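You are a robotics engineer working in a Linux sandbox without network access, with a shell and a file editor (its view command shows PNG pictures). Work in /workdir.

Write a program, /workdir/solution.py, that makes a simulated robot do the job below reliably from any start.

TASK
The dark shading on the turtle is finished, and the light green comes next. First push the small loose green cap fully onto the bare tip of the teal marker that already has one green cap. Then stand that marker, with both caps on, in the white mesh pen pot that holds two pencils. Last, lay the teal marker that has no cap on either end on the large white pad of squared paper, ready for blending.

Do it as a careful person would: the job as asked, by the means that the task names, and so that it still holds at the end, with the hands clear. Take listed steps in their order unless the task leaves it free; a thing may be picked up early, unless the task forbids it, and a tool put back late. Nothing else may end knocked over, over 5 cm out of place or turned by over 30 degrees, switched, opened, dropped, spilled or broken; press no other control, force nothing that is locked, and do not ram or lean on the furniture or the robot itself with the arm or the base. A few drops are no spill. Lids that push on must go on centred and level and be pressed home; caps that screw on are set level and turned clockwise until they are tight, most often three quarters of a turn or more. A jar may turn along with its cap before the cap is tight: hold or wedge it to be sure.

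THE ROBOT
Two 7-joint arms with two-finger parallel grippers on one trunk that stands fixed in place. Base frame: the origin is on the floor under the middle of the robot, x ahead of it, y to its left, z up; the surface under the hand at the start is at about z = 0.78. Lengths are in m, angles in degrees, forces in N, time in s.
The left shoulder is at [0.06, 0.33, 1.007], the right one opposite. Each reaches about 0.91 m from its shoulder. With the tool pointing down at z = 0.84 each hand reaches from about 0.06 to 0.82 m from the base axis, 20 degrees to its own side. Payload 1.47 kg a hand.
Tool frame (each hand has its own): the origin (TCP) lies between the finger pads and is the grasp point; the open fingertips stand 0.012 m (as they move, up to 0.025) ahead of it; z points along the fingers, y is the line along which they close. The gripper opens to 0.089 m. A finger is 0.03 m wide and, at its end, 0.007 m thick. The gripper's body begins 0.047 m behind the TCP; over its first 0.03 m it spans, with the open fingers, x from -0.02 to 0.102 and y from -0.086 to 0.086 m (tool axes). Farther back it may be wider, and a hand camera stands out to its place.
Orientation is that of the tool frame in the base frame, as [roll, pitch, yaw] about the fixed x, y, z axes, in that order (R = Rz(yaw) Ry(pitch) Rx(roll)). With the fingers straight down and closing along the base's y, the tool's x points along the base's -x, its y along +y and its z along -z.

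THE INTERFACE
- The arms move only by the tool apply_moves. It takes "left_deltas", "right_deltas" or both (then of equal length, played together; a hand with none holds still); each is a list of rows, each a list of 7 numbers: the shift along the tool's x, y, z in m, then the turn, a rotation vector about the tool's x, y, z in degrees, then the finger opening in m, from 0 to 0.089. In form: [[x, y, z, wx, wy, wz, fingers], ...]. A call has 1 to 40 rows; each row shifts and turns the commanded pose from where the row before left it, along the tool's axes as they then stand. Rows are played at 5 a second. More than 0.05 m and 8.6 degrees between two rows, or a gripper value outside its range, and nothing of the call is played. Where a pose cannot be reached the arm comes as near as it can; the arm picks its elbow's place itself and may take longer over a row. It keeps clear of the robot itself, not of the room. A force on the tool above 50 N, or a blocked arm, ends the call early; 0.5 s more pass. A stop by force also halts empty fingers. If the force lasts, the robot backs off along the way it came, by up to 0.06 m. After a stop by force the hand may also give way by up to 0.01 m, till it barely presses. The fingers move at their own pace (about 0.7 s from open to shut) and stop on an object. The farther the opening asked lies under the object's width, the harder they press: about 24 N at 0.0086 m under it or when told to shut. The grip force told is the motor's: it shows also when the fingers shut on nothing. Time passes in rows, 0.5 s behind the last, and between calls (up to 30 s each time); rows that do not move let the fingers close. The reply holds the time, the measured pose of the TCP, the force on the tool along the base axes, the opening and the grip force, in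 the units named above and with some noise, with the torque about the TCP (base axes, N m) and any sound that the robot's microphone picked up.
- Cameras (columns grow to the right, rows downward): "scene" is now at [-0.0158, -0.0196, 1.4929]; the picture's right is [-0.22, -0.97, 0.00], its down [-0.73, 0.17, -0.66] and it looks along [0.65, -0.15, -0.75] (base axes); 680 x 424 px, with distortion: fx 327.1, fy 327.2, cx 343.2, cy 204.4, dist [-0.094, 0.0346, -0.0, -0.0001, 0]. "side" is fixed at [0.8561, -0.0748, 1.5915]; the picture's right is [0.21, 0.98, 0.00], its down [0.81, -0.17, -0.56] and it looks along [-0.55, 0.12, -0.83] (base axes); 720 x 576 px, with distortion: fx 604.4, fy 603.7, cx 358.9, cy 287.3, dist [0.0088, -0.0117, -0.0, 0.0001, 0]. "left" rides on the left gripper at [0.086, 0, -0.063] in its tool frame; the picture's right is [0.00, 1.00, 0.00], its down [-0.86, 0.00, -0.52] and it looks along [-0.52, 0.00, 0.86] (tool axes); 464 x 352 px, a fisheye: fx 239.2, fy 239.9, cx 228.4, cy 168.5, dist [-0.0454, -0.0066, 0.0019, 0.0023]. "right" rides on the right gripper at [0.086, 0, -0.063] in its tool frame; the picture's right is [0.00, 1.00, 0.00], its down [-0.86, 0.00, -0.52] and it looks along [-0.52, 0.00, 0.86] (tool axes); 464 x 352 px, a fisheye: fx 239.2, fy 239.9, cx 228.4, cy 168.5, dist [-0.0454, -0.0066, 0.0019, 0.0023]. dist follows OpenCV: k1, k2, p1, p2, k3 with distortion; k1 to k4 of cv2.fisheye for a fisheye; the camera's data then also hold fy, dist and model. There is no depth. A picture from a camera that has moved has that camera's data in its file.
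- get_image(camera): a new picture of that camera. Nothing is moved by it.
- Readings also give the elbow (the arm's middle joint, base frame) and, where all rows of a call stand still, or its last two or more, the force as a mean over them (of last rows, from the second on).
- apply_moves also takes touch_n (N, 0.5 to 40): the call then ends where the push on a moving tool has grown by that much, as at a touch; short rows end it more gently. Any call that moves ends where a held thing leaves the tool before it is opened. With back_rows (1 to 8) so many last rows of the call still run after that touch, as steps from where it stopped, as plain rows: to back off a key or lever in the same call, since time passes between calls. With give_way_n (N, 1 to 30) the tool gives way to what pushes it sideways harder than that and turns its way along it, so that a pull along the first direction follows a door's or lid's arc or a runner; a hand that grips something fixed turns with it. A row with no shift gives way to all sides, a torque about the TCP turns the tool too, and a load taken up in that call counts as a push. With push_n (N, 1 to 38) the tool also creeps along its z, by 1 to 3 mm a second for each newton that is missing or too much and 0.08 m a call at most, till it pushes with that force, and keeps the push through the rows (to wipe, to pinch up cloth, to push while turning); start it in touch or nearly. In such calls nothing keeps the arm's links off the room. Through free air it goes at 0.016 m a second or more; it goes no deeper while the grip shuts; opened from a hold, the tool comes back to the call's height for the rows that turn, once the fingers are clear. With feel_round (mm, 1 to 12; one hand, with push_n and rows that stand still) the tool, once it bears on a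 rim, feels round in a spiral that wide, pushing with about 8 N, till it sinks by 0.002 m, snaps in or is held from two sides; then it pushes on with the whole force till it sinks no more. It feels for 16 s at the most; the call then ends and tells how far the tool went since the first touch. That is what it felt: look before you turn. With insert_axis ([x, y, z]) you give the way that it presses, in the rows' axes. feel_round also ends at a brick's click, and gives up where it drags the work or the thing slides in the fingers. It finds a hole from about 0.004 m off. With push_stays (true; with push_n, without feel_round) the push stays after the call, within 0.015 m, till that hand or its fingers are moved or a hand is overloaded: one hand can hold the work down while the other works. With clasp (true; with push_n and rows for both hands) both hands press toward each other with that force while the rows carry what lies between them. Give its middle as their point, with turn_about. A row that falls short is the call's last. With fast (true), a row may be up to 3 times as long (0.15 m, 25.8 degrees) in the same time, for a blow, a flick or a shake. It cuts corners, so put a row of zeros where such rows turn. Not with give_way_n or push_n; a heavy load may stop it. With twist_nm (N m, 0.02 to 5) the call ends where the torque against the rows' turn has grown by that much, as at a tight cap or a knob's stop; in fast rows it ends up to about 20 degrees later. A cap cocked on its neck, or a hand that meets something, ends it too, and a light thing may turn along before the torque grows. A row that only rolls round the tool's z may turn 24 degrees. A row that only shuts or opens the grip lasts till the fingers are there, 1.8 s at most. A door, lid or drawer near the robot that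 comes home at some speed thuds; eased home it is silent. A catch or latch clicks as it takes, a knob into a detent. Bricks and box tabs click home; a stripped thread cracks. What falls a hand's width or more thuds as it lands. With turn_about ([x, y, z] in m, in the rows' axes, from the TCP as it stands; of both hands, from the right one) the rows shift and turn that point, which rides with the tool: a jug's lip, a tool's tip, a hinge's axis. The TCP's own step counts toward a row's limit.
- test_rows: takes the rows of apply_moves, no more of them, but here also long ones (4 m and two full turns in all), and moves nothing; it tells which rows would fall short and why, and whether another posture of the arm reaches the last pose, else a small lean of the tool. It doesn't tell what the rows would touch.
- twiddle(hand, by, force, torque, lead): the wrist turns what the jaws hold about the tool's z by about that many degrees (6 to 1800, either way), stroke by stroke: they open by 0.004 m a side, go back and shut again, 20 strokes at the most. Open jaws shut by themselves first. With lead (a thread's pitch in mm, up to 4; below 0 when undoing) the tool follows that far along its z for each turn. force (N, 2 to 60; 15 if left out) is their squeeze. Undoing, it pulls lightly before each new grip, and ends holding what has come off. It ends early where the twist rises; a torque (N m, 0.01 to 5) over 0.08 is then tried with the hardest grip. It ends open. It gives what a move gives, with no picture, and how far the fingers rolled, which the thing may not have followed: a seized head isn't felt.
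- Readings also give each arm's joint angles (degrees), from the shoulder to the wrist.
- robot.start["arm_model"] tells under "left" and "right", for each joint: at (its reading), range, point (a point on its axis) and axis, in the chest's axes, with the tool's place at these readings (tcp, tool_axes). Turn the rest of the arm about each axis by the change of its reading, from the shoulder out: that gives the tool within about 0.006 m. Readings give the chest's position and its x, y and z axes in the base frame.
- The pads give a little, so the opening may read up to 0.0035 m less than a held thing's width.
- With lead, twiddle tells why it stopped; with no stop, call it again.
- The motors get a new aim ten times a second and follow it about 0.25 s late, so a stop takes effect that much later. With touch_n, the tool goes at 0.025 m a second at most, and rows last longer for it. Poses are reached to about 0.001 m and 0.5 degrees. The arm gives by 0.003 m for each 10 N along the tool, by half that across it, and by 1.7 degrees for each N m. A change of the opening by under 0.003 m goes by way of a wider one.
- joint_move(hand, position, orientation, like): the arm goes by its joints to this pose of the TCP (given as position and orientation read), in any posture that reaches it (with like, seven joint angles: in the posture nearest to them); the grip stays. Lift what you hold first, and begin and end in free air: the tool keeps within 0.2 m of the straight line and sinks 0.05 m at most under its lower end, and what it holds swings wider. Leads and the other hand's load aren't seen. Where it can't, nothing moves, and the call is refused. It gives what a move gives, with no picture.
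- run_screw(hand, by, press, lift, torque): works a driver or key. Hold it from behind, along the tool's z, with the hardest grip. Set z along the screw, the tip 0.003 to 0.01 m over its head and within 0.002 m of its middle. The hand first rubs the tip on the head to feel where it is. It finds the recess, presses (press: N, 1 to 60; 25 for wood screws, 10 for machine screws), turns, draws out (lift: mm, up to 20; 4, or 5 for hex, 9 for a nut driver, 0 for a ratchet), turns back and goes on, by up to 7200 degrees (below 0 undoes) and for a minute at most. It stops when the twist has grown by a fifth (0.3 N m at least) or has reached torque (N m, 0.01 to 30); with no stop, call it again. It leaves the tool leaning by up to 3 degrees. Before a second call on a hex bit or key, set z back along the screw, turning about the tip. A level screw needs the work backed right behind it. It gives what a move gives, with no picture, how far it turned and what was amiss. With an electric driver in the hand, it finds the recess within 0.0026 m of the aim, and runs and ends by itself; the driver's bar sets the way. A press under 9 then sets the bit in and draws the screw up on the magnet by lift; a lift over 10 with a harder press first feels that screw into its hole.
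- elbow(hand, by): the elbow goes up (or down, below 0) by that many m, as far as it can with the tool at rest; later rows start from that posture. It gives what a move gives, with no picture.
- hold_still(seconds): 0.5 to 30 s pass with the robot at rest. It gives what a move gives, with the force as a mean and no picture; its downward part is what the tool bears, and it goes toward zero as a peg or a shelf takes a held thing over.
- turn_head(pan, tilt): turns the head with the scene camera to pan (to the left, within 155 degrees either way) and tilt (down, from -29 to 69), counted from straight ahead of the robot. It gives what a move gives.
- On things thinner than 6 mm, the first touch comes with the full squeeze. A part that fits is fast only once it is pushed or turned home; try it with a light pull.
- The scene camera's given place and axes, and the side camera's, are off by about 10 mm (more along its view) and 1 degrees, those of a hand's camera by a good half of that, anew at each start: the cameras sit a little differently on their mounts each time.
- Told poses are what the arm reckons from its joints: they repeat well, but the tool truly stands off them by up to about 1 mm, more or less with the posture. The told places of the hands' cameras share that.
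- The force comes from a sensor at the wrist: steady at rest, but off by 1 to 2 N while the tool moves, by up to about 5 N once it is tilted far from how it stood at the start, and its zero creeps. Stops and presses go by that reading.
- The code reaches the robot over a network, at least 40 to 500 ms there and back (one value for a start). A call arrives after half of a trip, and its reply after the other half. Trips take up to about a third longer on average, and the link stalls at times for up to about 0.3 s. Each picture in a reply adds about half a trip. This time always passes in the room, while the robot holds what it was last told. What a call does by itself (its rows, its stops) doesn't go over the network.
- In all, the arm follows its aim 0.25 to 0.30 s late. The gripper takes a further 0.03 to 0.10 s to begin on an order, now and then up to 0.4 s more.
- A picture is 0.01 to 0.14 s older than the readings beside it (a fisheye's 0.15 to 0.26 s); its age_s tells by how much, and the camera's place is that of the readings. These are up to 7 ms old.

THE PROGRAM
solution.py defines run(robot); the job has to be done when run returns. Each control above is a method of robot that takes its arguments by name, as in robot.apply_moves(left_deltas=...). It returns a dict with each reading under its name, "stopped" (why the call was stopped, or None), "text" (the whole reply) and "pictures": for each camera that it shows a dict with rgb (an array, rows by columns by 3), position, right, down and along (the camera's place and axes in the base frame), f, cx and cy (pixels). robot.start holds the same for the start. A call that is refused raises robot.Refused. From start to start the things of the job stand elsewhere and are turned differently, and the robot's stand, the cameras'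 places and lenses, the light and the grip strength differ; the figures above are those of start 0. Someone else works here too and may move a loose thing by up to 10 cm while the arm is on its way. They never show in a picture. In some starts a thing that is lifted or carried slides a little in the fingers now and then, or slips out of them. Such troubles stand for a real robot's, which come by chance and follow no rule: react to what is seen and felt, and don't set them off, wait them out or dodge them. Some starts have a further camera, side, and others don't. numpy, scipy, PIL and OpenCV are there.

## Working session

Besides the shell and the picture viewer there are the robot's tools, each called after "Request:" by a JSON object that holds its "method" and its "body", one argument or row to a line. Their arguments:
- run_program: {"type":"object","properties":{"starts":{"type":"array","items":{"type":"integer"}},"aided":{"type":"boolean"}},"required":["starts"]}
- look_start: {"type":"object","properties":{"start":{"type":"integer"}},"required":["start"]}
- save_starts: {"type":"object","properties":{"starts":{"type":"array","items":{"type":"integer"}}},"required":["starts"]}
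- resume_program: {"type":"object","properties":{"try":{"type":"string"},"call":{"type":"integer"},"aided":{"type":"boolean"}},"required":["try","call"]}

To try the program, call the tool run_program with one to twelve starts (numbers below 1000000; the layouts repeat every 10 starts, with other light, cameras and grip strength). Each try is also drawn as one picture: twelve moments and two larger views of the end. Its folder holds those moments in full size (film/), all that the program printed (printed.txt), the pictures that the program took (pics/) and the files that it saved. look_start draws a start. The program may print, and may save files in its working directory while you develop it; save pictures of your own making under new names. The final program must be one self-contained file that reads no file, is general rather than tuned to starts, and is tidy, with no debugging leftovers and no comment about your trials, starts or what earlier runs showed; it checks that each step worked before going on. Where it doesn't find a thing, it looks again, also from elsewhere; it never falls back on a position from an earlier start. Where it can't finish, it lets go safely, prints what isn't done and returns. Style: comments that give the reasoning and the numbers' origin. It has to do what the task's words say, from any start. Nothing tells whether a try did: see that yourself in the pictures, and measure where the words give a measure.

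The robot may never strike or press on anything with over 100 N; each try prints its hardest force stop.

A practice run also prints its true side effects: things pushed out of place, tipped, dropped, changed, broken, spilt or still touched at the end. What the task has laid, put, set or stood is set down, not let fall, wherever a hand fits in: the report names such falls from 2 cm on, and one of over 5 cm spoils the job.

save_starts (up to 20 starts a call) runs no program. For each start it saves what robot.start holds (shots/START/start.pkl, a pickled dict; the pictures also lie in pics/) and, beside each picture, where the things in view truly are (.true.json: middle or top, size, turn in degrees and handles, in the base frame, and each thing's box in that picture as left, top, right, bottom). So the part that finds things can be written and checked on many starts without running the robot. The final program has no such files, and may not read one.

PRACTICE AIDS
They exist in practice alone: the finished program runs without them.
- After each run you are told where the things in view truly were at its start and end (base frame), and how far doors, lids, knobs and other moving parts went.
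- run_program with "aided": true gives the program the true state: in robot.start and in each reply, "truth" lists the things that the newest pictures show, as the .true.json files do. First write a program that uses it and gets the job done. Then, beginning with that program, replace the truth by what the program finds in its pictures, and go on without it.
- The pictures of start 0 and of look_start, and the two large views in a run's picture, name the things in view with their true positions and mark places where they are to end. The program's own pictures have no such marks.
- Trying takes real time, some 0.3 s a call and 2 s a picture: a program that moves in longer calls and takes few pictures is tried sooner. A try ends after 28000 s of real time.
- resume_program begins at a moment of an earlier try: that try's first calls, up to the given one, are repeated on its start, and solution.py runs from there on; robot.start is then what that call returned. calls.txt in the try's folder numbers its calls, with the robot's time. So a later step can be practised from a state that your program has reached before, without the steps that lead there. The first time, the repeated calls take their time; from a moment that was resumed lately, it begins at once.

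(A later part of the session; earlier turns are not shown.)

```bash
cd /workdir && wc -l src/*.py dev/trace.py && cat dev/build.sh && cat src/a_geom.py
```

```text
  184 src/a_geom.py
  195 src/b_cam.py
  302 src/c_things.py
   75 src/d_see.py
  259 src/e_arm.py
  210 src/f_find.py
  384 src/g_job.py
  100 dev/trace.py
 1709 total
#!/bin/bash
# usage: build.sh [extra dev files]
cd /workdir; cat src/*.py "$@" > solution.py; python -c "import solution" && wc -l solution.py
import functools
import itertools

import cv2
import numpy as np
from scipy import ndimage
from scipy.spatial.distance import cdist
from scipy.spatial.transform import Rotation

# ---------------------------------------------------------------- geometry
# Poses are 4 x 4 matrices in the base frame, lengths are in m.

EX, EY, EZ = np.eye(3)


def unit(v):
    v = np.asarray(v, float)
    return v / (np.linalg.norm(v, axis=-1, keepdims=True) + 1e-12)


def pose(axes=np.eye(3), origin=(0, 0, 0)):
    T = np.eye(4)
    T[:3, :3], T[:3, 3] = axes, origin
    return T


def shift(v):
    return pose(origin=v)


def turn(axis, degrees):
    return pose(Rotation.from_rotvec(unit(axis) * np.radians(degrees)).as_matrix())


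def frame(origin, z, y):
    """The pose at origin with this z axis and with its y axis as near to y as can be."""
    z = unit(z)
    y = unit(y - z * np.dot(y, z))
    return pose(np.column_stack([np.cross(y, z), y, z]), origin)


def nudge(v):
    """The pose made of a shift v[:3] and a rotation vector v[3:6] (radians)."""
    return pose(cv2.Rodrigues(np.asarray(v[3:6], float))[0], v[:3])


def inverse(T):
    return pose(T[:3, :3].T, -T[:3, :3].T @ T[:3, 3])


def apply(T, points):
    """Points given in the axes of T, in the base frame; with a stack of poses, once for each."""
    moved = np.asarray(points, float) @ np.swapaxes(T[..., :3, :3], -1, -2)
    return moved + (T[:3, 3] if T.ndim == 2 else T[:, None, :3, 3])


def heading(degrees):
    """Level unit vectors, counted from the base's x toward its y."""
    a = np.radians(degrees)
    return np.stack([np.cos(a), np.sin(a), np.zeros_like(a)], -1)


def planar(spots, yaws):
    """A stack of level poses: each yaw at each spot."""
    T = np.tile([turn(EZ, yaw) for yaw in yaws], (len(spots), 1, 1))
    T[:, :3, 3] = np.repeat(spots, len(yaws), 0)
    return T


def difference(A, B):
    """How far pose B is from pose A: (m, degrees)."""
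    D = inverse(A) @ B
    return np.linalg.norm(D[:3, 3]), np.degrees(Rotation.from_matrix(D[:3, :3]).magnitude())


def downward(position, yaw, lean=(0, 0)):
    """A tool pose with the fingers down and the camera looking toward the heading yaw.
    lean (degrees) swings the fingers toward the base's x and y."""
    R = Rotation.from_rotvec([lean[1], -lean[0], 0], degrees=True) * Rotation.from_euler("xyz", [180, 0, 180 + yaw], degrees=True)
    return pose(R.as_matrix(), position)


def move_balls(poses, balls):
    """Shapes are covered by balls: rows of x, y, z, radius. Places them as apply places points."""
    centres = apply(np.asarray(poses), balls[:, :3])
    return np.concatenate([centres, balls[:, 3:] + 0 * centres[..., :1]], -1)


def gaps(stack, others):
    """For each set of balls in a stack, its least gap to the other balls."""
    return np.array([(cdist(own[:, :3], others[:, :3]) - own[:, 3:] - others[:, 3]).min(initial=1) for own in stack])


def lowest(stack):
    """For each set of balls in a stack, the height of its lowest point."""
    return (stack[..., 2] - stack[..., 3]).min(-1)


def to_segment(points, a, b):
    """Distances of points from the straight piece a-b."""
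    s = np.clip((points - a) @ (b - a) / np.dot(b - a, b - a), 0, 1)
    return np.linalg.norm(points - a - s[..., None] * (b - a), axis=-1)


def climb(score, T, middle, normal, reach, angle, count=5):
    """The best-scoring pose near T on ever finer grids. It slides in the plane with this normal by
    about reach, and turns in it about its own point middle by about angle."""
    for scale in 0.5 ** np.arange(4):
        steps = np.linspace(-scale, scale, count if scale == 1 else 5)
        plane = frame(apply(T, middle), normal, np.eye(3)[np.abs(normal).argmin()])
        spots = np.array(list(itertools.product(steps * reach, steps * reach, [0])))
        poses = plane @ planar(spots, np.unique(steps * angle)) @ inverse(plane) @ T
        scores = score(poses)
        T = poses[scores.argmax()]
    return scores.max(), T


def robust_fit(residuals, x, spread, tolerance, steps=4):
    """Gauss-Newton fit of x, which is expected at 0 within spread. The residuals come in units of
    their noise; those well beyond tolerance are mismatches and count little."""
    for _ in range(steps):
        r = residuals(x)
        J = np.column_stack([(residuals(x + 0.01 * d) - r) / 0.01 for d in np.diag(spread)])
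        weight = 1 / (1 + (r / tolerance) ** 2)
        x = x - spread * np.linalg.solve(J.T * weight @ J + np.eye(len(x)), J.T @ (weight * r) + x / spread)
    return x


# ---------------------------------------------------------------- arm kinematics

class Chain:
    """The joints of one arm, from robot.start["arm_model"]; works on many postures at once."""

    def __init__(self, model, chest):
        self.zero = np.radians(model["at"])
        # Rolled further than this, or with the wrist bent backward, the arm takes postures that are hard to foresee.
        self.limits = np.array(model["range"])
        self.limits[2], self.limits[4], self.limits[5, 0] = (-120, 120), (-115, 115), 0
        self.points = apply(chest, model["point"])
        self.axes = unit(model["axis"]) @ chest[:3, :3].T
        self.tool = chest @ pose(Rotation.from_matrix(np.transpose(model["tool_axes"])).as_matrix(), model["tcp"])

    def forward(self, q):
        """Tool poses, joint places and joint axes for postures q (n x 7, radians)."""
        R, t = np.tile(np.eye(3), (len(q), 1, 1)), np.zeros((len(q), 3))
        points, axes = [], []
        for i in range(7):
            points.append(R @ self.points[i] + t)
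            axes.append(R @ self.axes[i])
            R = R @ Rotation.from_rotvec((q[:, i:i + 1] - self.zero[i]) * self.axes[i]).as_matrix()
            t = points[-1] - R @ self.points[i]
        T = np.tile(np.eye(4), (len(q), 1, 1))
        T[:, :3, :3], T[:, :3, 3] = R @ self.tool[:3, :3], R @ self.tool[:3, 3] + t
        return T, np.stack(points, 1), np.stack(axes, 1)

    def solve(self, goals, start):
        """Postures for tool poses, and a strain for each: about 0 if easy, infinite if out of reach.
        The arm has a joint to spare and moves its joints as little as it can, so the posture
        nearest to start is the one it will take. Postures are in degrees."""
        goals, start = np.array(goals), np.radians(start)
        q = np.tile(start, (len(goals), 1))
        # A first guess: swing the shoulder toward the goal and leave the rest of the turn to the last joint.
        out, now = goals[:, :2, 3] - self.points[0, :2], self.forward(q[:1])[0][0, :2, 3] - self.points[0, :2]
        q[:, 0] += self.axes[0, 2] * (np.arctan2(out[:, 1], out[:, 0]) - np.arctan2(now[1], now[0]))
        T, _, axes = self.forward(q)
        D = T[:, :3, :3].transpose(0, 2, 1) @ goals[:, :3, :3]
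        q[:, 6] += np.sum(axes[:, 6] * T[:, :3, 2], 1) * np.arctan2(D[:, 1, 0] - D[:, 0, 1], D[:, 0, 0] + D[:, 1, 1])
        lever, pull = 0.2, 0.003 ** 2  # weigh a turn against a shift, and staying near start against both
        for _ in range(22):
            q[:, 6] = (q[:, 6] + np.pi) % (2 * np.pi) - np.pi
            T, points, axes = self.forward(q)
            spin = Rotation.from_matrix(goals[:, :3, :3] @ T[:, :3, :3].transpose(0, 2, 1)).as_rotvec()
            miss = np.hstack([goals[:, :3, 3] - T[:, :3, 3], lever * spin])
            Jt = np.concatenate([np.cross(axes, T[:, None, :3, 3] - points), lever * axes], 2)
            damping = 3 * pull + 0.3 * np.sum(miss ** 2, 1)
            q = q + np.linalg.solve(Jt @ Jt.transpose(0, 2, 1) + damping[:, None, None] * np.eye(7),
                                    Jt @ miss[..., None] + pull * (start - q)[..., None])[..., 0]
        q = np.degrees(q)
        spare = np.minimum(q - self.limits[:, 0], self.limits[:, 1] - q).min(1)
        # Shoulder to wrist is 0.649 m with the arm straight; it moves badly over the last few cm.
        stretch = np.linalg.norm(points[:, 4] - points[:, 0], axis=1)
        strain = 3 * np.maximum(0, 1 - spare / 35) ** 2 + (np.maximum(0, stretch - 0.58) / 0.05) ** 2
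        strain[(np.linalg.norm(miss, axis=1) > 0.002) | (spare < 4) | (stretch > 0.638)] = np.inf
        return q, strain
```

```bash
cd /workdir && cat src/e_arm.py
```

```text
# ---------------------------------------------------------------- hands and their moves

FINGERTIP = 0.0255  # how far the ends of nearly shut fingers stand ahead of the TCP
# Finger openings: to travel and look, to come down round a pen with 10 mm to spare a side, and to let go of one.
OPEN, GAPE, AJAR = 0.06, 0.034, 0.025
EASY_POSTURE = [45, -15, -30, 110, -5, 70, -100]  # elbow up and a little outward
ROW_SHIFT, ROW_TURN = 0.035, 8  # brisk, yet under the limits of a row
CLUTTER = 0.025  # stamps and boxes are lower than this; they aren't looked for but passed over


class Mishap(Exception):
    """A step went wrong in a way that a fresh look and another go may mend."""


def line(start, goal, step=ROW_SHIFT):
    """Poses one row apart from start (left out) to goal."""
    far, angle = difference(start, goal)
    count = int(max(far / step, angle / ROW_TURN)) + 1
    spin = Rotation.from_matrix(start[:3, :3].T @ goal[:3, :3]).as_rotvec()
    return [shift((goal - start)[:3, 3] * s) @ start @ nudge([0, 0, 0, *spin * s]) for s in np.arange(1, count + 1) / count]


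def crowding(room):
    """A cost for passing near things: none from 0.025 m on, unbearable under 0.003 m."""
    return np.where(room < 0.003, np.inf, 4 * np.maximum(0, 1 - room / 0.025) ** 2)


def gripper_balls(opening):
    """Balls that cover a gripper, its camera and its wrist, in the tool's axes."""
    balls = [(0.09, 0, -0.075, 0.033), (0.06, 0, -0.105, 0.025), (0, 0, -0.18, 0.05), (0, 0, -0.24, 0.055)]
    for side in (1, -1):
        y = side * opening / 2
        balls += [(x, y + side * 0.004, z, 0.0045) for x in (-0.011, 0, 0.011) for z in (0.021, 0.011, 0)]
        balls += [(0, y + side * 0.008, -0.014, 0.016), (0, y + side * 0.02, -0.034, 0.018),
                  (0, y * 0.7 + side * 0.032, -0.058, 0.02), (0, side * 0.022, -0.098, 0.042), (0, side * 0.015, -0.135, 0.045)]
    return np.array(balls)


def gripper_screens(T, width):
    """Boxes round the body, the fingers and their links of a gripper at pose T, for View."""
    screens = [(T, (-0.042, -0.05, -0.35), (0.042, 0.05, -0.048))]
    for side in (1, -1):
        y = side * width / 2
        screens += [(T, (-0.015, y, -0.014), (0.015, y + side * 0.012, FINGERTIP)),
                    (T, (-0.019, y + side * 0.004, -0.04), (0.019, y + side * 0.03, -0.014)),
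                    (T, (-0.019, side * 0.006, -0.08), (0.019, y + side * 0.045, -0.035))]
    return screens


class Hand:
    """One arm with its gripper and its camera."""

    def __init__(self, name, start):
        self.name, self.side = name, 1 if name == "left" else -1
        self.chain = Chain(start["arm_model"][name], pose(np.transpose(start["chest axes"]), start["chest position"]))
        self.opening = OPEN  # as last asked for
        self.mount, self.tint = np.eye(4), None  # of its camera
        self.load, self.hold = None, None  # the thing held, and its pose in the tool's axes
        self.tangled = False  # whether it has fallen short, so that its posture needs seeing to
        # Beside the head camera's view of the table, above everything on it, and with the wrist mid-range.
        self.rest = downward([0.30, self.side * 0.58, 1.05], self.side * 70)
        self.read(start)

    def read(self, reply):
        angles = Rotation.from_euler("xyz", reply[self.name + "_orientation"], degrees=True)
        self.pose = pose(angles.as_matrix(), reply[self.name + "_position"])
        self.joints = np.array(reply[self.name + "_joint angles"])
        self.width = reply[self.name + "_gripper_width"]
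        if self.load:
            self.load.pose = self.pose @ self.hold

    def own_balls(self):
        """Balls that cover the gripper and its load, in the tool's axes."""
        if not self.load:
            return gripper_balls(self.opening)
        return np.vstack([gripper_balls(2 * HALF), move_balls(self.hold, self.load.own_balls())])

    def arm_balls(self, poses):
        """Balls along the arm for each of these tool poses; two arms can't come nearer than 0.13 m."""
        points = self.chain.forward(np.radians(self.chain.solve(poses, self.joints)[0]))[1]
        centres = np.hstack([np.linspace(points[:, 0], points[:, 3], 4, False, axis=1), np.linspace(points[:, 3], points[:, 4], 7, axis=1)])
        return np.insert(centres, 3, 0.065, 2)

    def balls(self, poses):
        return np.hstack([move_balls(poses, self.own_balls()), self.arm_balls(poses)])

    def swivel(self):
        """By how many degrees the elbow is swung away from straight above the line from shoulder to wrist."""
        shoulder, elbow, wrist = self.chain.forward(np.radians([self.joints]))[1][0, [0, 3, 4]]
        return np.degrees(np.arccos(unit(np.cross(wrist - shoulder, elbow - shoulder)) @ unit(np.cross(wrist - shoulder, EZ))))

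    def strain(self, poses):
        return self.chain.solve(poses, self.joints)[1]


class Rig:
    """The robot: keeps its readings, moves its hands round the known things, takes pictures."""

    def __init__(self, robot, things):
        self.robot, self.things = robot, things
        self.hands = [Hand(name, robot.start) for name in ("left", "right")]
        self.table = 0.78  # as told; calibration measures it
        self.heard = ""
        self.mishaps = 0  # since a step last worked

    def other(self, hand):
        return self.hands[1 - self.hands.index(hand)]

    def hand_with(self, thing):
        return next((hand for hand in self.hands if hand.load is thing), None)

    def call(self, control, **arguments):
        try:
            reply = getattr(self.robot, control)(**arguments)
        except self.robot.Refused as refusal:
            raise Mishap(f"{control} was refused: {refusal}")
        self.heard += str(reply.get("heard", ""))
        for hand in self.hands:
            hand.read(reply)
        # Fingers that were told to shut come together when what they held is gone.
        lost = [hand for hand in self.hands if hand.load and hand.width < HALF]
        names = " and ".join(hand.load.name for hand in lost)
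        for hand in lost:
            hand.load.lose()
            hand.load = None
        if lost:
            raise Mishap(f"{names} slipped out of the fingers")
        return reply

    def look(self, hand, loads=False):
        """A view from the hand's camera. Held things count as screens, unless they are what is looked at."""
        screens = []
        for each in self.hands:
            screens += gripper_screens(each.pose, each.width)
            if each.load and not loads:
                low, high = each.load.ends
                screens.append((each.load.pose, (-0.01, -0.01, low - 0.004), (0.01, 0.01, high + 0.004)))
        return View(self.robot.get_image(camera=hand.name)["pictures"][hand.name], hand.mount, hand.tint, screens)

    def play(self, paths, step=ROW_SHIFT, **options):
        """Takes hands through lists of poses, together. Tells whether that was stopped on the way."""
        rows = {}
        for hand, path in paths.items():
            poses = [hand.pose]
            for goal in path:
                poses += line(poses[-1], goal, step) if not np.allclose(poses[-1], goal) else []
            moves = [inverse(A) @ B for A, B in zip(poses, poses[1:])]
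            rows[hand] = [[*D[:3, 3], *Rotation.from_matrix(D[:3, :3]).as_rotvec(degrees=True)] for D in moves]
        # Two still rows outlast the arm's lag and a picture's age.
        count = max(map(len, rows.values())) + 2
        for first in range(0, count, 40):
            deltas = {hand.name + "_deltas": [[*map(float, row), hand.opening] for row in (own + [[0] * 6] * count)[first:min(first + 40, count)]]
                      for hand, own in rows.items()}
            if self.call("apply_moves", **deltas, **options)["stopped"]:
                return True
        return False

    def move(self, paths, step=ROW_SHIFT):
        """The same through free air, where each hand has to arrive."""
        stopped = self.play(paths, step)
        for hand, path in paths.items():
            far, angle = difference(hand.pose, path[-1])
            if stopped or far > 0.005 or angle > 3:
                hand.tangled = self.other(hand).tangled = True
                raise Mishap(f"the {hand.name} hand didn't get where it should")

    def feel(self, hand, path, force):
        """Creeps along a path; tells whether the hand met something. Rows of 2 mm keep that gentle."""
        return self.play({hand: path}, step=0.002, touch_n=force)

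    def set_fingers(self, hand, opening):
        hand.opening = opening
        self.call("apply_moves", **{hand.name + "_deltas": [[0] * 6 + [opening]] * 3})

    def obstacles(self, *but):
        """The balls of the things that stand or lie on the table."""
        known = [thing for thing in self.things if thing.pose is not None and not self.hand_with(thing) and thing not in but]
        return np.vstack([np.zeros((0, 4))] + [thing.balls() for thing in known])

    def effort(self, hand, poses):
        """The cost of each pose to the arm. The pose it has already is the cheapest, so that a fresh look
        doesn't overturn a plan. With each mishap the liking shifts at random, so no plan is tried for ever."""
        poses = np.asarray(poses)
        scale = np.array([1, 1, 1, 20])  # 0.02 m weigh as much as 15 degrees
        apart = np.linalg.norm((poses - hand.pose)[:, :3] * scale, axis=(1, 2))
        whim = np.sin(np.sum(poses[:, :3] * scale * np.random.default_rng(self.mishaps).normal(size=(3, 4)), axis=(1, 2)))
        return hand.strain(poses) + np.minimum(apart, 1) + 0.05 * apart + min(0.15 * self.mishaps, 0.6) * whim

    def route(self, hand, goal):
        """A path to goal, and by how much it comes too near to the things or the other arm."""
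        other, own = self.other(hand), hand.own_balls()
        others = np.vstack([self.obstacles(), other.balls([other.pose])[0]])

        def room(poses):
            stack = move_balls(poses, own)
            return np.minimum(gaps(stack, others), lowest(stack) - self.table - CLUTTER).min()

        # The tool's attitude follows the joints on their way, so that the wrist never winds past its end.
        joints, far = hand.chain.solve([goal], hand.joints)[0][0], difference(hand.pose, goal)[0]
        count = int(max(np.abs(joints - hand.joints).max() / 7, far / 0.03)) + 2
        swing = hand.chain.forward(np.radians(np.linspace(hand.joints, joints, count)))[0]
        tops = []
        for T in (hand.pose, goal):
            rises = np.arange(0, 0.4, 0.02)
            tops.append(T[2, 3] + rises[np.isfinite(hand.strain([shift(EZ * (rise + 0.02)) @ T for rise in rises]))].max(initial=0))
        wanted, options = min(0.025, room([hand.pose, goal]) - 0.002), []
        # A load goes as low as it safely can, so it hasn't far to fall; an empty hand that goes far stays high.
        for height in self.table + np.arange(0.2 if not hand.load and far > 0.1 else 0, 0.37, 0.04):
            A, B = [shift(EZ * max(0, min(height, top) - T[2, 3])) @ T for T, top in zip((hand.pose, goal), tops)]
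            across = [pose(T[:3, :3], at) for T, at in zip(swing, np.linspace(A[:3, 3], B[:3, 3], count))]
            path = line(hand.pose, A) + across[1:-1] + [B] + line(B, goal)
            options.append((max(wanted - room(path), 0), height, path))
        short, _, path = min(options, key=lambda option: option[:2])
        return path, short

    def follow(self, hand, path):
        """A long move. Turns of the tool swing the elbow aside and that adds up, so it is raised again."""
        self.move({hand: path})
        if hand.swivel() > 25:
            self.call("elbow", hand=hand.name, by=0.3)

    def go(self, hand, goal, spare=0.05):
        """Takes a hand to goal, after taking the other away if the arms would come nearer than spare."""
        path, short = self.route(hand, goal)
        other = self.other(hand)
        beside = gaps(hand.balls([hand.pose] + path), other.balls([other.pose])[0])
        if beside.min() < min(spare, beside[0] - 0.003):
            self.withdraw(other)
            path, short = self.route(hand, goal)
        if short > 0.015:
            raise Mishap(f"there is no clear way for the {hand.name} hand")
        self.follow(hand, path)

    def withdraw(self, hand):
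        """Takes a hand to its own side: to rest if it is empty, else to some free place low over the table."""
        goal = hand.rest
        if hand.load:
            poses = [downward([x, hand.side * 0.42, self.table + z], yaw)
                     for x, z, yaw in itertools.product((0.34, 0.42), np.arange(0.09, 0.34, 0.04), range(0, 360, 30))]
            stack = move_balls(poses, hand.own_balls())
            room = np.minimum(gaps(stack, self.obstacles()) - 0.03, lowest(stack) - self.table - CLUTTER)
            goal = poses[np.argmin(self.effort(hand, poses) + crowding(room) + 5 * lowest(stack))]
        else:
            hand.opening = OPEN
        if difference(hand.pose, goal)[0] > 0.01:
            self.follow(hand, self.route(hand, goal)[0])

    def untangle(self, hand):
        """Raises the elbow. An empty hand also goes to rest and there, where a move by the joints
        meets nothing, puts its wrist as Chain expects it."""
        hand.tangled = False
        self.call("elbow", hand=hand.name, by=0.3)
        if not hand.load:
            self.withdraw(hand)
            self.call("joint_move", hand=hand.name, position=hand.rest[:3, 3].tolist(),
                      orientation=Rotation.from_matrix(hand.rest[:3, :3]).as_euler("xyz", degrees=True).tolist(),
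                      like=hand.chain.solve([hand.rest], EASY_POSTURE)[0][0].tolist())
```

```bash
cd /workdir && cat src/g_job.py
```

```text
# ---------------------------------------------------------------- the job

STAND_OFF = 0.07  # from this far before a grasp the hand's camera has the thing in the middle of its picture
APART = 0.06  # between the marker's shoulder and the cap's mouth when they first meet: 0.03 m from the tip


class Job:
    def __init__(self, robot):
        self.marker = Pen("the marker with the green cap", FINE_CAP + BARREL + BRUSH_END)
        self.bare = Pen("the marker without caps", FINE_END + BARREL + BRUSH_END)
        self.cap, self.pot, self.pad = Cap("the loose cap"), Pot("the pen pot"), Pad("the pad")
        self.rig = Rig(robot, [self.marker, self.bare, self.cap, self.pot, self.pad])
        self.finder = Finder(self.rig)

    # ------------------------------------------------------------ picking up

    def grasps(self, pen):
        """Tool poses that take hold of a pen or cap where it is, and how awkward each hold is."""
        origin, axis, side = pen.pose[:3, 3], pen.pose[:3, 2], pen.pose[:3, 1]
        options = []  # (where the fingertips end, the line they close along, lean toward the camera's side, cost)
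        if abs(axis[2]) > 0.7:
            # It stands. The fingers take the upper half, so the cameras see the half with the mouth;
            # if the mouth is up, only fingers that come from the side leave it free.
            top = apply(pen.pose, [0, 0, max(pen.ends, key=lambda z: z * axis[2])])
            leans = (0, 15, 30, 45, 60) if axis[2] > 0 else (60,)
            options = [(top - EZ * 0.019, apply(turn(EZ, spin), side), lean, lean / 60) for spin in (0, 90, 180, 270) for lean in leans]
        else:
            across = unit(np.cross(axis, EZ))  # puts the camera on the side that the axis points to
            if pen is self.cap:  # leaning toward the mouth leaves room for the other hand
                spots = [(0.024, -1, lean, abs(lean - 35) / 20) for lean in (35, 20, 5)] + [(0.024, 1, -20, 1.5)]
            elif pen is self.bare:
                spots = [(-BARREL_LENGTH / 2 + by, way, lean, abs(lean) / 30 + abs(by) * 50)
                         for by in (0, 0.025, -0.025) for way in (1, -1) for lean in (0, 15, 30, -10)]
            elif self.cap not in self.rig.things:  # by an end, leaning so that the gripper stays above the pot's rim
                spots = [(z, way, lean, (45 - lean) / 20) for z, way in ((0.014, -1), (-0.014 - BARREL_LENGTH, 1)) for lean in (45, 30, 15)]
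            else:  # near the tip, yet far enough that the fingers don't hide it
                spots = [(-0.034 - by, way, lean, abs(lean) / 30 + (way < 0) * 4 + by * 70)
                         for by in (0, 0.03) for way in (1, -1) for lean in (0, 15, 30, -10)]
            for z, way, lean, cost in spots:
                # The lower corner of a finger ends 2 mm above what the thing lies on.
                tips = origin + axis * z + EZ * (0.002 - HALF + 0.013 * abs(np.sin(np.radians(lean))))
                options.append((tips, across * way, lean, cost))
        poses = [frame(tips, -EZ, y) @ turn(EY, lean) @ shift(-EZ * FINGERTIP) for tips, y, lean, _ in options]
        return np.array(poses), np.array([option[3] for option in options], float)

    def best_grasp(self, hand, pen, then=()):
        """The best grasp for this hand and its cost; then are poses of which the thing is to reach one."""
        rig = self.rig
        poses, cost = self.grasps(pen)
        before, others = poses @ shift(-EZ * STAND_OFF), rig.obstacles(pen)
        room = np.minimum(gaps(move_balls(poses, gripper_balls(GAPE)), others), gaps(move_balls(before, gripper_balls(OPEN)), others))
        cost += hand.strain(poses) + rig.effort(hand, before) + crowding(room)
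        if len(then):
            cost += [min(10, hand.strain(then @ inverse(pen.pose) @ T).min()) for T in poses]
        return poses[cost.argmin()], cost.min()

    def pick_up(self, hand, pen, then=()):
        rig, finder = self.rig, self.finder
        seen = False
        for _ in range(6):
            finder.need(pen)
            grasp, cost = self.best_grasp(hand, pen, then)
            if np.isinf(cost):
                pen.lose()
                raise Mishap(f"the {hand.name} hand can't take {pen.name} where it is")
            above = grasp @ shift(-EZ * STAND_OFF)
            far, angle = difference(hand.pose, above)
            if seen and far < 0.02 and angle < 25:
                break
            hand.opening = OPEN
            rig.go(hand, above)
            seen = finder.find_again(pen, hand)
        else:
            raise Mishap(f"{pen.name} doesn't stay in view")
        hand.opening = GAPE
        rig.move({hand: [above, grasp @ shift(-EZ * 0.035)]})
        if rig.feel(hand, [grasp], 3):
            rig.move({hand: [shift(EZ * 0.001) @ hand.pose]})
        # The fingers shut only if they are down and the thing is still between them.
        if difference(hand.pose, grasp)[0] < 0.005 and finder.still_there(pen, hand):
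            rig.set_fingers(hand, 0)
            if abs(hand.width - 2 * HALF) < 0.003:
                hand.load, hand.hold, pen.views = pen, centred(inverse(hand.pose) @ pen.pose), []
                lifted = shift(EZ * 0.004) @ hand.pose
                rig.move({hand: [lifted, lifted @ shift(-EZ * 0.04)]}, step=0.015)
                return
            rig.set_fingers(hand, GAPE)
        pen.lose()
        rig.move({hand: [above]})
        raise Mishap(f"the fingers missed {pen.name}")

    def fetch(self, hand, pen, then=()):
        """Gets a thing into this hand, by way of the other one and the table if it is out of reach."""
        if hand.load is pen:
            return
        other = self.rig.other(hand)
        if other.load is pen:
            self.put_down(other)
        self.put_down(hand)
        self.finder.need(pen)
        if np.isinf(self.best_grasp(hand, pen)[1]):
            self.put_down(other)
            self.pick_up(other, pen)
            self.put_down(other)
        self.pick_up(hand, pen, then)

    def take(self, pen, then):
        """The hand that holds a pen, after picking it up with the one that suits where it is to go."""
        hand = self.rig.hand_with(pen)
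        if not hand:
            self.finder.need(pen)
            hand = min(self.rig.hands, key=lambda hand: self.best_grasp(hand, pen, then)[1])
            self.fetch(hand, pen, then)
        return hand

    # ------------------------------------------------------------ setting down

    def best_place(self, hand, places, cost, height):
        """Of poses for the held thing, the tool pose for the one that suits the hand best, coming from
        this height above it; None if it reaches none."""
        rig, poses = self.rig, places @ inverse(hand.hold)
        fingers = move_balls(poses, gripper_balls(AJAR))
        cost = cost + hand.strain(poses) + rig.effort(hand, shift(EZ * height) @ poses) + crowding(gaps(fingers, rig.obstacles()))
        cost[lowest(fingers) < rig.table - 0.002] = np.inf
        return poses[cost.argmin()] if np.isfinite(cost.min()) else None

    def let_go(self, hand):
        """Opens just enough and draws the fingers straight back."""
        hand.load = None
        self.rig.set_fingers(hand, AJAR)
        self.rig.move({hand: [hand.pose @ shift(-EZ * STAND_OFF)]}, step=0.015)

    def set_down(self, hand, goal):
        """Lowers the held thing until it bears on something, and lets go if that is about at goal."""
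        start, name = hand.pose, hand.load.name
        # The force reading wavers while the arm moves, so only a second early stop counts.
        for _ in range(2):
            self.rig.feel(hand, [shift(-EZ * 0.008) @ goal], 2.5)
            if hand.pose[2, 3] - goal[2, 3] < 0.007:
                return self.let_go(hand)
        self.rig.move({hand: [start]}, step=0.01)
        raise Mishap(f"{name} met something on its way down")

    def put_down(self, hand):
        """Sets what the hand holds on a free spot of the table which both hands reach."""
        if not hand.load:
            return
        rig, pen, places = self.rig, hand.load, []
        for x, y, yaw in itertools.product((0.32, 0.38, 0.44), np.arange(-0.14, 0.23, 0.06), np.arange(0, 360, 45)):
            places += [frame([x, y, rig.table + HALF], heading(yaw), EZ) @ turn(EZ, roll) @ shift(-pen.middle) for roll in (0, 90, 180, 270)]
            if pen is self.cap:  # best on its mouth, since that is how it is best taken
                places.append(frame([x, y, rig.table], EZ, heading(yaw)))
        places = np.array(places)
        cost = 5 * np.abs(places[:, 1, 3] - 0.04) - places[:, 2, 2] + crowding(gaps(move_balls(places, pen.own_balls()), rig.obstacles()) - 0.05)
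        goal = self.best_place(hand, places, cost, 0.03)
        if goal is None:
            raise Mishap(f"there is no place to put {pen.name} down")
        rig.go(hand, shift(EZ * 0.03) @ goal)
        self.set_down(hand, goal)
        pen.lose()  # it may have rolled or tipped as it was let go

    def deliver(self, pen, target, places, height):
        """Takes a marker to a height above one of the places() at a target, looks again from there at
        the target and at how the fingers hold the marker by now, and sets it down."""
        rig, finder = self.rig, self.finder
        finder.need(target)
        hand, seen = self.take(pen, places()[0]), False
        for _ in range(6):
            finder.need(target)
            goal = self.best_place(hand, *places(), height)
            if goal is None:
                self.put_down(hand)
                target.lose()
                raise Mishap(f"the {hand.name} hand can't get {pen.name} to {target.name} as it holds it")
            above = shift(EZ * height) @ goal
            far, angle = difference(hand.pose, above)
            if seen and far < 0.012 and angle < 8:
                rig.move({hand: [above]})
                return self.set_down(hand, goal)
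            rig.go(hand, above)
            finder.check_holds([hand])
            seen = finder.find_again(target, hand)
        raise Mishap(f"{target.name} doesn't stay in view")

    # ------------------------------------------------------------ step 1: the cap

    def take_marker_and_cap(self):
        """The hand that holds the marker and the one that holds the cap, after fetching both."""
        rig, marker, cap = self.rig, self.marker, self.cap
        for thing in (self.pot, self.bare, cap, marker):
            self.finder.need(thing)
        # The capper should be on the pot's side: its hold at the marker's very end is the one that can stand it there.
        holder = rig.hands[0 if marker.pose[1, 3] - cap.pose[1, 3] - 2 * self.pot.pose[1, 3] > 0 else 1]
        if rig.hand_with(marker) or rig.hand_with(cap):
            holder = rig.hand_with(marker) or rig.other(rig.hand_with(cap))
        capper = rig.other(holder)
        # Passing one thing over may take the other out of its hand.
        for hand, pen in ((holder, marker), (capper, cap), (holder, marker)):
            self.fetch(hand, pen)
        if capper.load is not cap:
            raise Mishap("the cap had to be put down to pass the marker over")
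        return holder, capper

    def meeting(self, holder, capper):
        """Where the marker is best held out and how the cap is turned about it, or None."""
        rig = self.rig
        places = np.array([frame([x, y, rig.table + z], heading(way) * np.cos(rise) + EZ * np.sin(rise), heading(way + 90)) @ turn(EZ, roll)
                           for x, y, z in itertools.product((0.42, 0.50), (-0.08, 0.02, 0.10, 0.18), (0.11, 0.15))
                           for way in capper.side * np.array([60, 90, 120]) for rise in np.radians([0, 15, 30, 45])
                           for roll in (0, 40, -40, 180, 220, 140)])

        def cost(hand, poses):
            stack = move_balls(poses, hand.own_balls())
            room = np.minimum(gaps(stack, rig.obstacles()) - 0.02, lowest(stack) - rig.table - CLUTTER - 0.005)
            return rig.effort(hand, poses) + crowding(room) + 0.3 * np.arccos(np.clip(-poses[:, 2, 2], -1, 1)) ** 2

        first = cost(holder, places @ inverse(holder.hold)) + 3 * places[:, 2, 3]  # low, so that nothing can fall far
        best, fingers, options = np.argsort(first)[:400], gripper_balls(2 * HALF), []
        for roll in (turn(EZ, degrees) for degrees in (0, 90, 180, 270)):
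            between = holder.hold @ roll @ inverse(capper.hold)
            barrel = move_balls(holder.hold, self.marker.own_balls()[:-4])
            room = gaps(move_balls([between], fingers), np.vstack([fingers, barrel]))[0]
            # With the two pairs of fingers crosswise, each camera sees the error that the other can't.
            total = first[best] + crowding(room) + 2 * abs(between[1, 1])
            total += np.mean([cost(capper, places[best] @ shift(EZ * gap) @ roll @ inverse(capper.hold)) for gap in (0, APART)], 0)
            options += [(each, place, roll) for each, place in zip(total, places[best]) if np.isfinite(each)]
        for _, place, roll in sorted(options, key=lambda option: option[0])[:40]:
            poses = {holder: [place @ inverse(holder.hold)], capper: [place @ roll @ inverse(capper.hold)]}
            if all(gaps(a.arm_balls(poses[a]), b.balls(poses[b])[0]) > 0.02 for a, b in itertools.permutations(poses)):
                return place, roll
        return None

    def meet(self, holder, capper):
        """Holds the marker out, and the cap a little way before its tip."""
        rig, plan = self.rig, self.meeting(holder, capper)
        if plan is None:
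            self.put_down(capper)
            self.put_down(holder)
            raise Mishap("tip and cap can't be brought together as they are held")
        place, roll = plan
        capper.hold = capper.hold @ inverse(roll)  # a cap is the same from its four sides
        goals = {capper: place @ shift(EZ * APART) @ inverse(capper.hold), holder: place @ inverse(holder.hold)}
        if any(far > 0.02 or angle > 10 for far, angle in (difference(hand.pose, goal) for hand, goal in goals.items())):
            rig.go(capper, goals[capper], 0.02)
            rig.go(holder, place @ shift(-EZ * 0.03) @ inverse(holder.hold), 0.01)
            rig.go(capper, goals[capper], 0.01)
        rig.move({hand: [goal] for hand, goal in goals.items()}, step=0.015)

    def ahead(self, capper, gap):
        """The capper's pose that puts the cap's mouth on the marker's axis, this far before its shoulder."""
        return self.marker.pose @ shift(EZ * gap) @ inverse(capper.hold)

    def gap(self):
        return (inverse(self.marker.pose) @ self.cap.pose)[2, 3]

    def line_up(self, holder, capper):
        """Looks and corrects till the cap is just before the tip."""
        for _ in range(4):
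            self.finder.check_holds([holder, capper])
            goal = self.ahead(capper, TIP_LENGTH + 0.006)
            far, angle = difference(self.cap.pose, goal @ capper.hold)
            self.rig.move({capper: [goal]}, step=0.01)
            if far < 0.002 and angle < 3:
                break

    def push_on(self, capper):
        rig = self.rig
        # The cap slides on freely up to its last 4 mm, which take about 11 N. Both arms give, hence the long way.
        rig.heard = ""
        rig.feel(capper, [self.ahead(capper, TIP_LENGTH), self.ahead(capper, -0.004)], 4)
        gap = self.gap()
        for force in (12, 20):
            if gap < 0.007 and "snap" not in rig.heard:
                rig.feel(capper, [self.ahead(capper, -0.02)], force)
        if rig.heard.rfind("snap") <= rig.heard.rfind("pop"):
            rig.move({capper: [self.ahead(capper, TIP_LENGTH), self.ahead(capper, APART)]}, step=0.005)
            if abs(gap - TIP_LENGTH) < 0.004:  # the tip met the cap's closed end
                capper.hold = capper.hold @ shift(EZ * CAP_LENGTH) @ turn(EY, 180)
            raise Mishap("the cap didn't snap on")

    def cap_marker(self):
        holder, capper = self.take_marker_and_cap()
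        self.meet(holder, capper)
        self.line_up(holder, capper)
        self.push_on(capper)
        self.marker.parts = FINE_CAP + BARREL + CAP_PARTS
        self.rig.things.remove(self.cap)
        capper.load = self.marker
        self.let_go(holder)
        self.finder.check_holds([capper], self.rig.hands)

    # ------------------------------------------------------------ step 2: the pot

    def places_in_pot(self):
        """Poses of the marker upright in the pot, in the room on either side of the pencils, and their costs."""
        pot, (low, high) = self.pot, self.marker.ends
        if not pot.pencils:
            pot.lose()
            raise Mishap("the pencils in the pot don't show")
        spots = (heading(np.arange(0, 360, 10))[:, None] * np.arange(0.012, 0.028, 0.002)[:, None]).reshape(-1, 3)
        room = POT_RADIUS - np.linalg.norm(spots, axis=1)
        for foot, top in pot.pencils:
            room = np.minimum(room, to_segment(spots, foot * [1, 1, 0], top * [1, 1, 0]) - PENCIL_RADIUS)
        along = unit((pot.pencils[0][1] - pot.pencils[0][0]) * [1, 1, 0])
        side = np.cross(EZ, along)
        places, cost = [], []
        for way in (1, -1):
            best = np.argmax(np.where(spots @ side * way > 0, room - 0.05 * np.abs(spots @ along), -1))
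            for up, spin in itertools.product((1, -1), range(0, 360, 45)):
                foot = spots[best] + EZ * (POT_FLOOR + (-low if up > 0 else high))
                places.append(pot.pose @ frame(foot, EZ * up, apply(turn(EZ, spin), side)))
                cost.append((0.016 - room[best]) / 0.005 + 0.3 * (spin % 90 > 0))
        return np.array(places), np.array(cost)

    def stand_marker(self):
        marker, pot = self.marker, self.pot
        self.finder.need(pot)
        # A marker that was last known near the pot may be in it already.
        if marker.pose is None and np.linalg.norm((marker.clue - pot.pose[:3, 3])[:2]) < 0.12 and self.finder.stands_in(marker, pot):
            return
        self.deliver(marker, pot, self.places_in_pot, POT_HEIGHT + 0.012)
        if not self.finder.stands_in(marker, pot):
            marker.lose()
            raise Mishap("the marker isn't seen standing in the pot")

    # ------------------------------------------------------------ step 3: the pad

    def places_on_pad(self):
        """Poses of the marker flat on the pad, and a cost for coming near its edges or the card."""
        pad, z = self.pad, np.linspace(*self.bare.ends, 9)
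        grid = np.arange(-0.08, 0.081, 0.005)
        x, y, yaw = [a.ravel() for a in np.meshgrid(grid, grid, np.arange(0, 180, 5))]
        points = np.column_stack([x, y, 0 * x])[:, None] + heading(yaw)[:, None] * (z - z.mean())[:, None]
        room = edge = PAD_SIDE / 2 - np.abs(points).max((1, 2))
        if pad.card is not None:
            outside = np.abs(apply(inverse(pad.card), points)[..., :2]) - [CARD_LENGTH / 2, CARD_WIDTH / 2]
            room = np.minimum(edge, outside.max(2).min(1) - HALF)
        cost = np.where(edge > 0.008, (room.max() - room) / 0.005 + np.hypot(x, y) * 5, np.inf)
        best = np.argsort(cost)[:40]
        places = [pad.pose @ frame([x[i], y[i], HALF], heading(yaw[i] + flip), EZ) @ turn(EZ, roll) @ shift(-self.bare.middle)
                  for i in best for flip in (0, 180) for roll in (0, 90, 180, 270)]
        return np.array(places), np.repeat(cost[best], 8)

    def lay_marker(self):
        self.deliver(self.bare, self.pad, self.places_on_pad, 0.09)
        if not self.finder.lies_on(self.bare, self.pad):
            raise Mishap("the marker isn't seen lying on the pad")

    # ------------------------------------------------------------ all of it

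    def start_afresh(self):
        """Empties both hands and takes them to rest, each as far as it goes."""
        for action, hand in itertools.product((self.put_down, self.rig.withdraw), self.rig.hands):
            try:
                action(hand)
            except Mishap as mishap:
                print("While clearing the hands:", mishap)

    def carry_out(self):
        rig = self.rig
        steps = [("getting the cameras ready", self.finder.get_ready), ("capping the marker", self.cap_marker),
                 ("standing it in the pot", self.stand_marker), ("laying the other marker on the pad", self.lay_marker)]
        searches = 0
        while steps and rig.mishaps < 12 and searches < 3:
            try:
                for hand in sorted(rig.hands, key=lambda hand: bool(hand.load)):
                    if hand.tangled:
                        rig.untangle(hand)
                steps[0][1]()
                steps, rig.mishaps = steps[1:], 0
            except Mishap as mishap:
                print(f"While {steps[0][0]}: {mishap}.")
                rig.mishaps += 1
                searches += isinstance(mishap, Missing)
                if rig.mishaps % 4 == 0:
                    self.start_afresh()
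        self.start_afresh()
        print("Not done: " + ", ".join(name for name, _ in steps) + "." if steps else "The job is done.")


def run(robot):
    Job(robot).carry_out()
```

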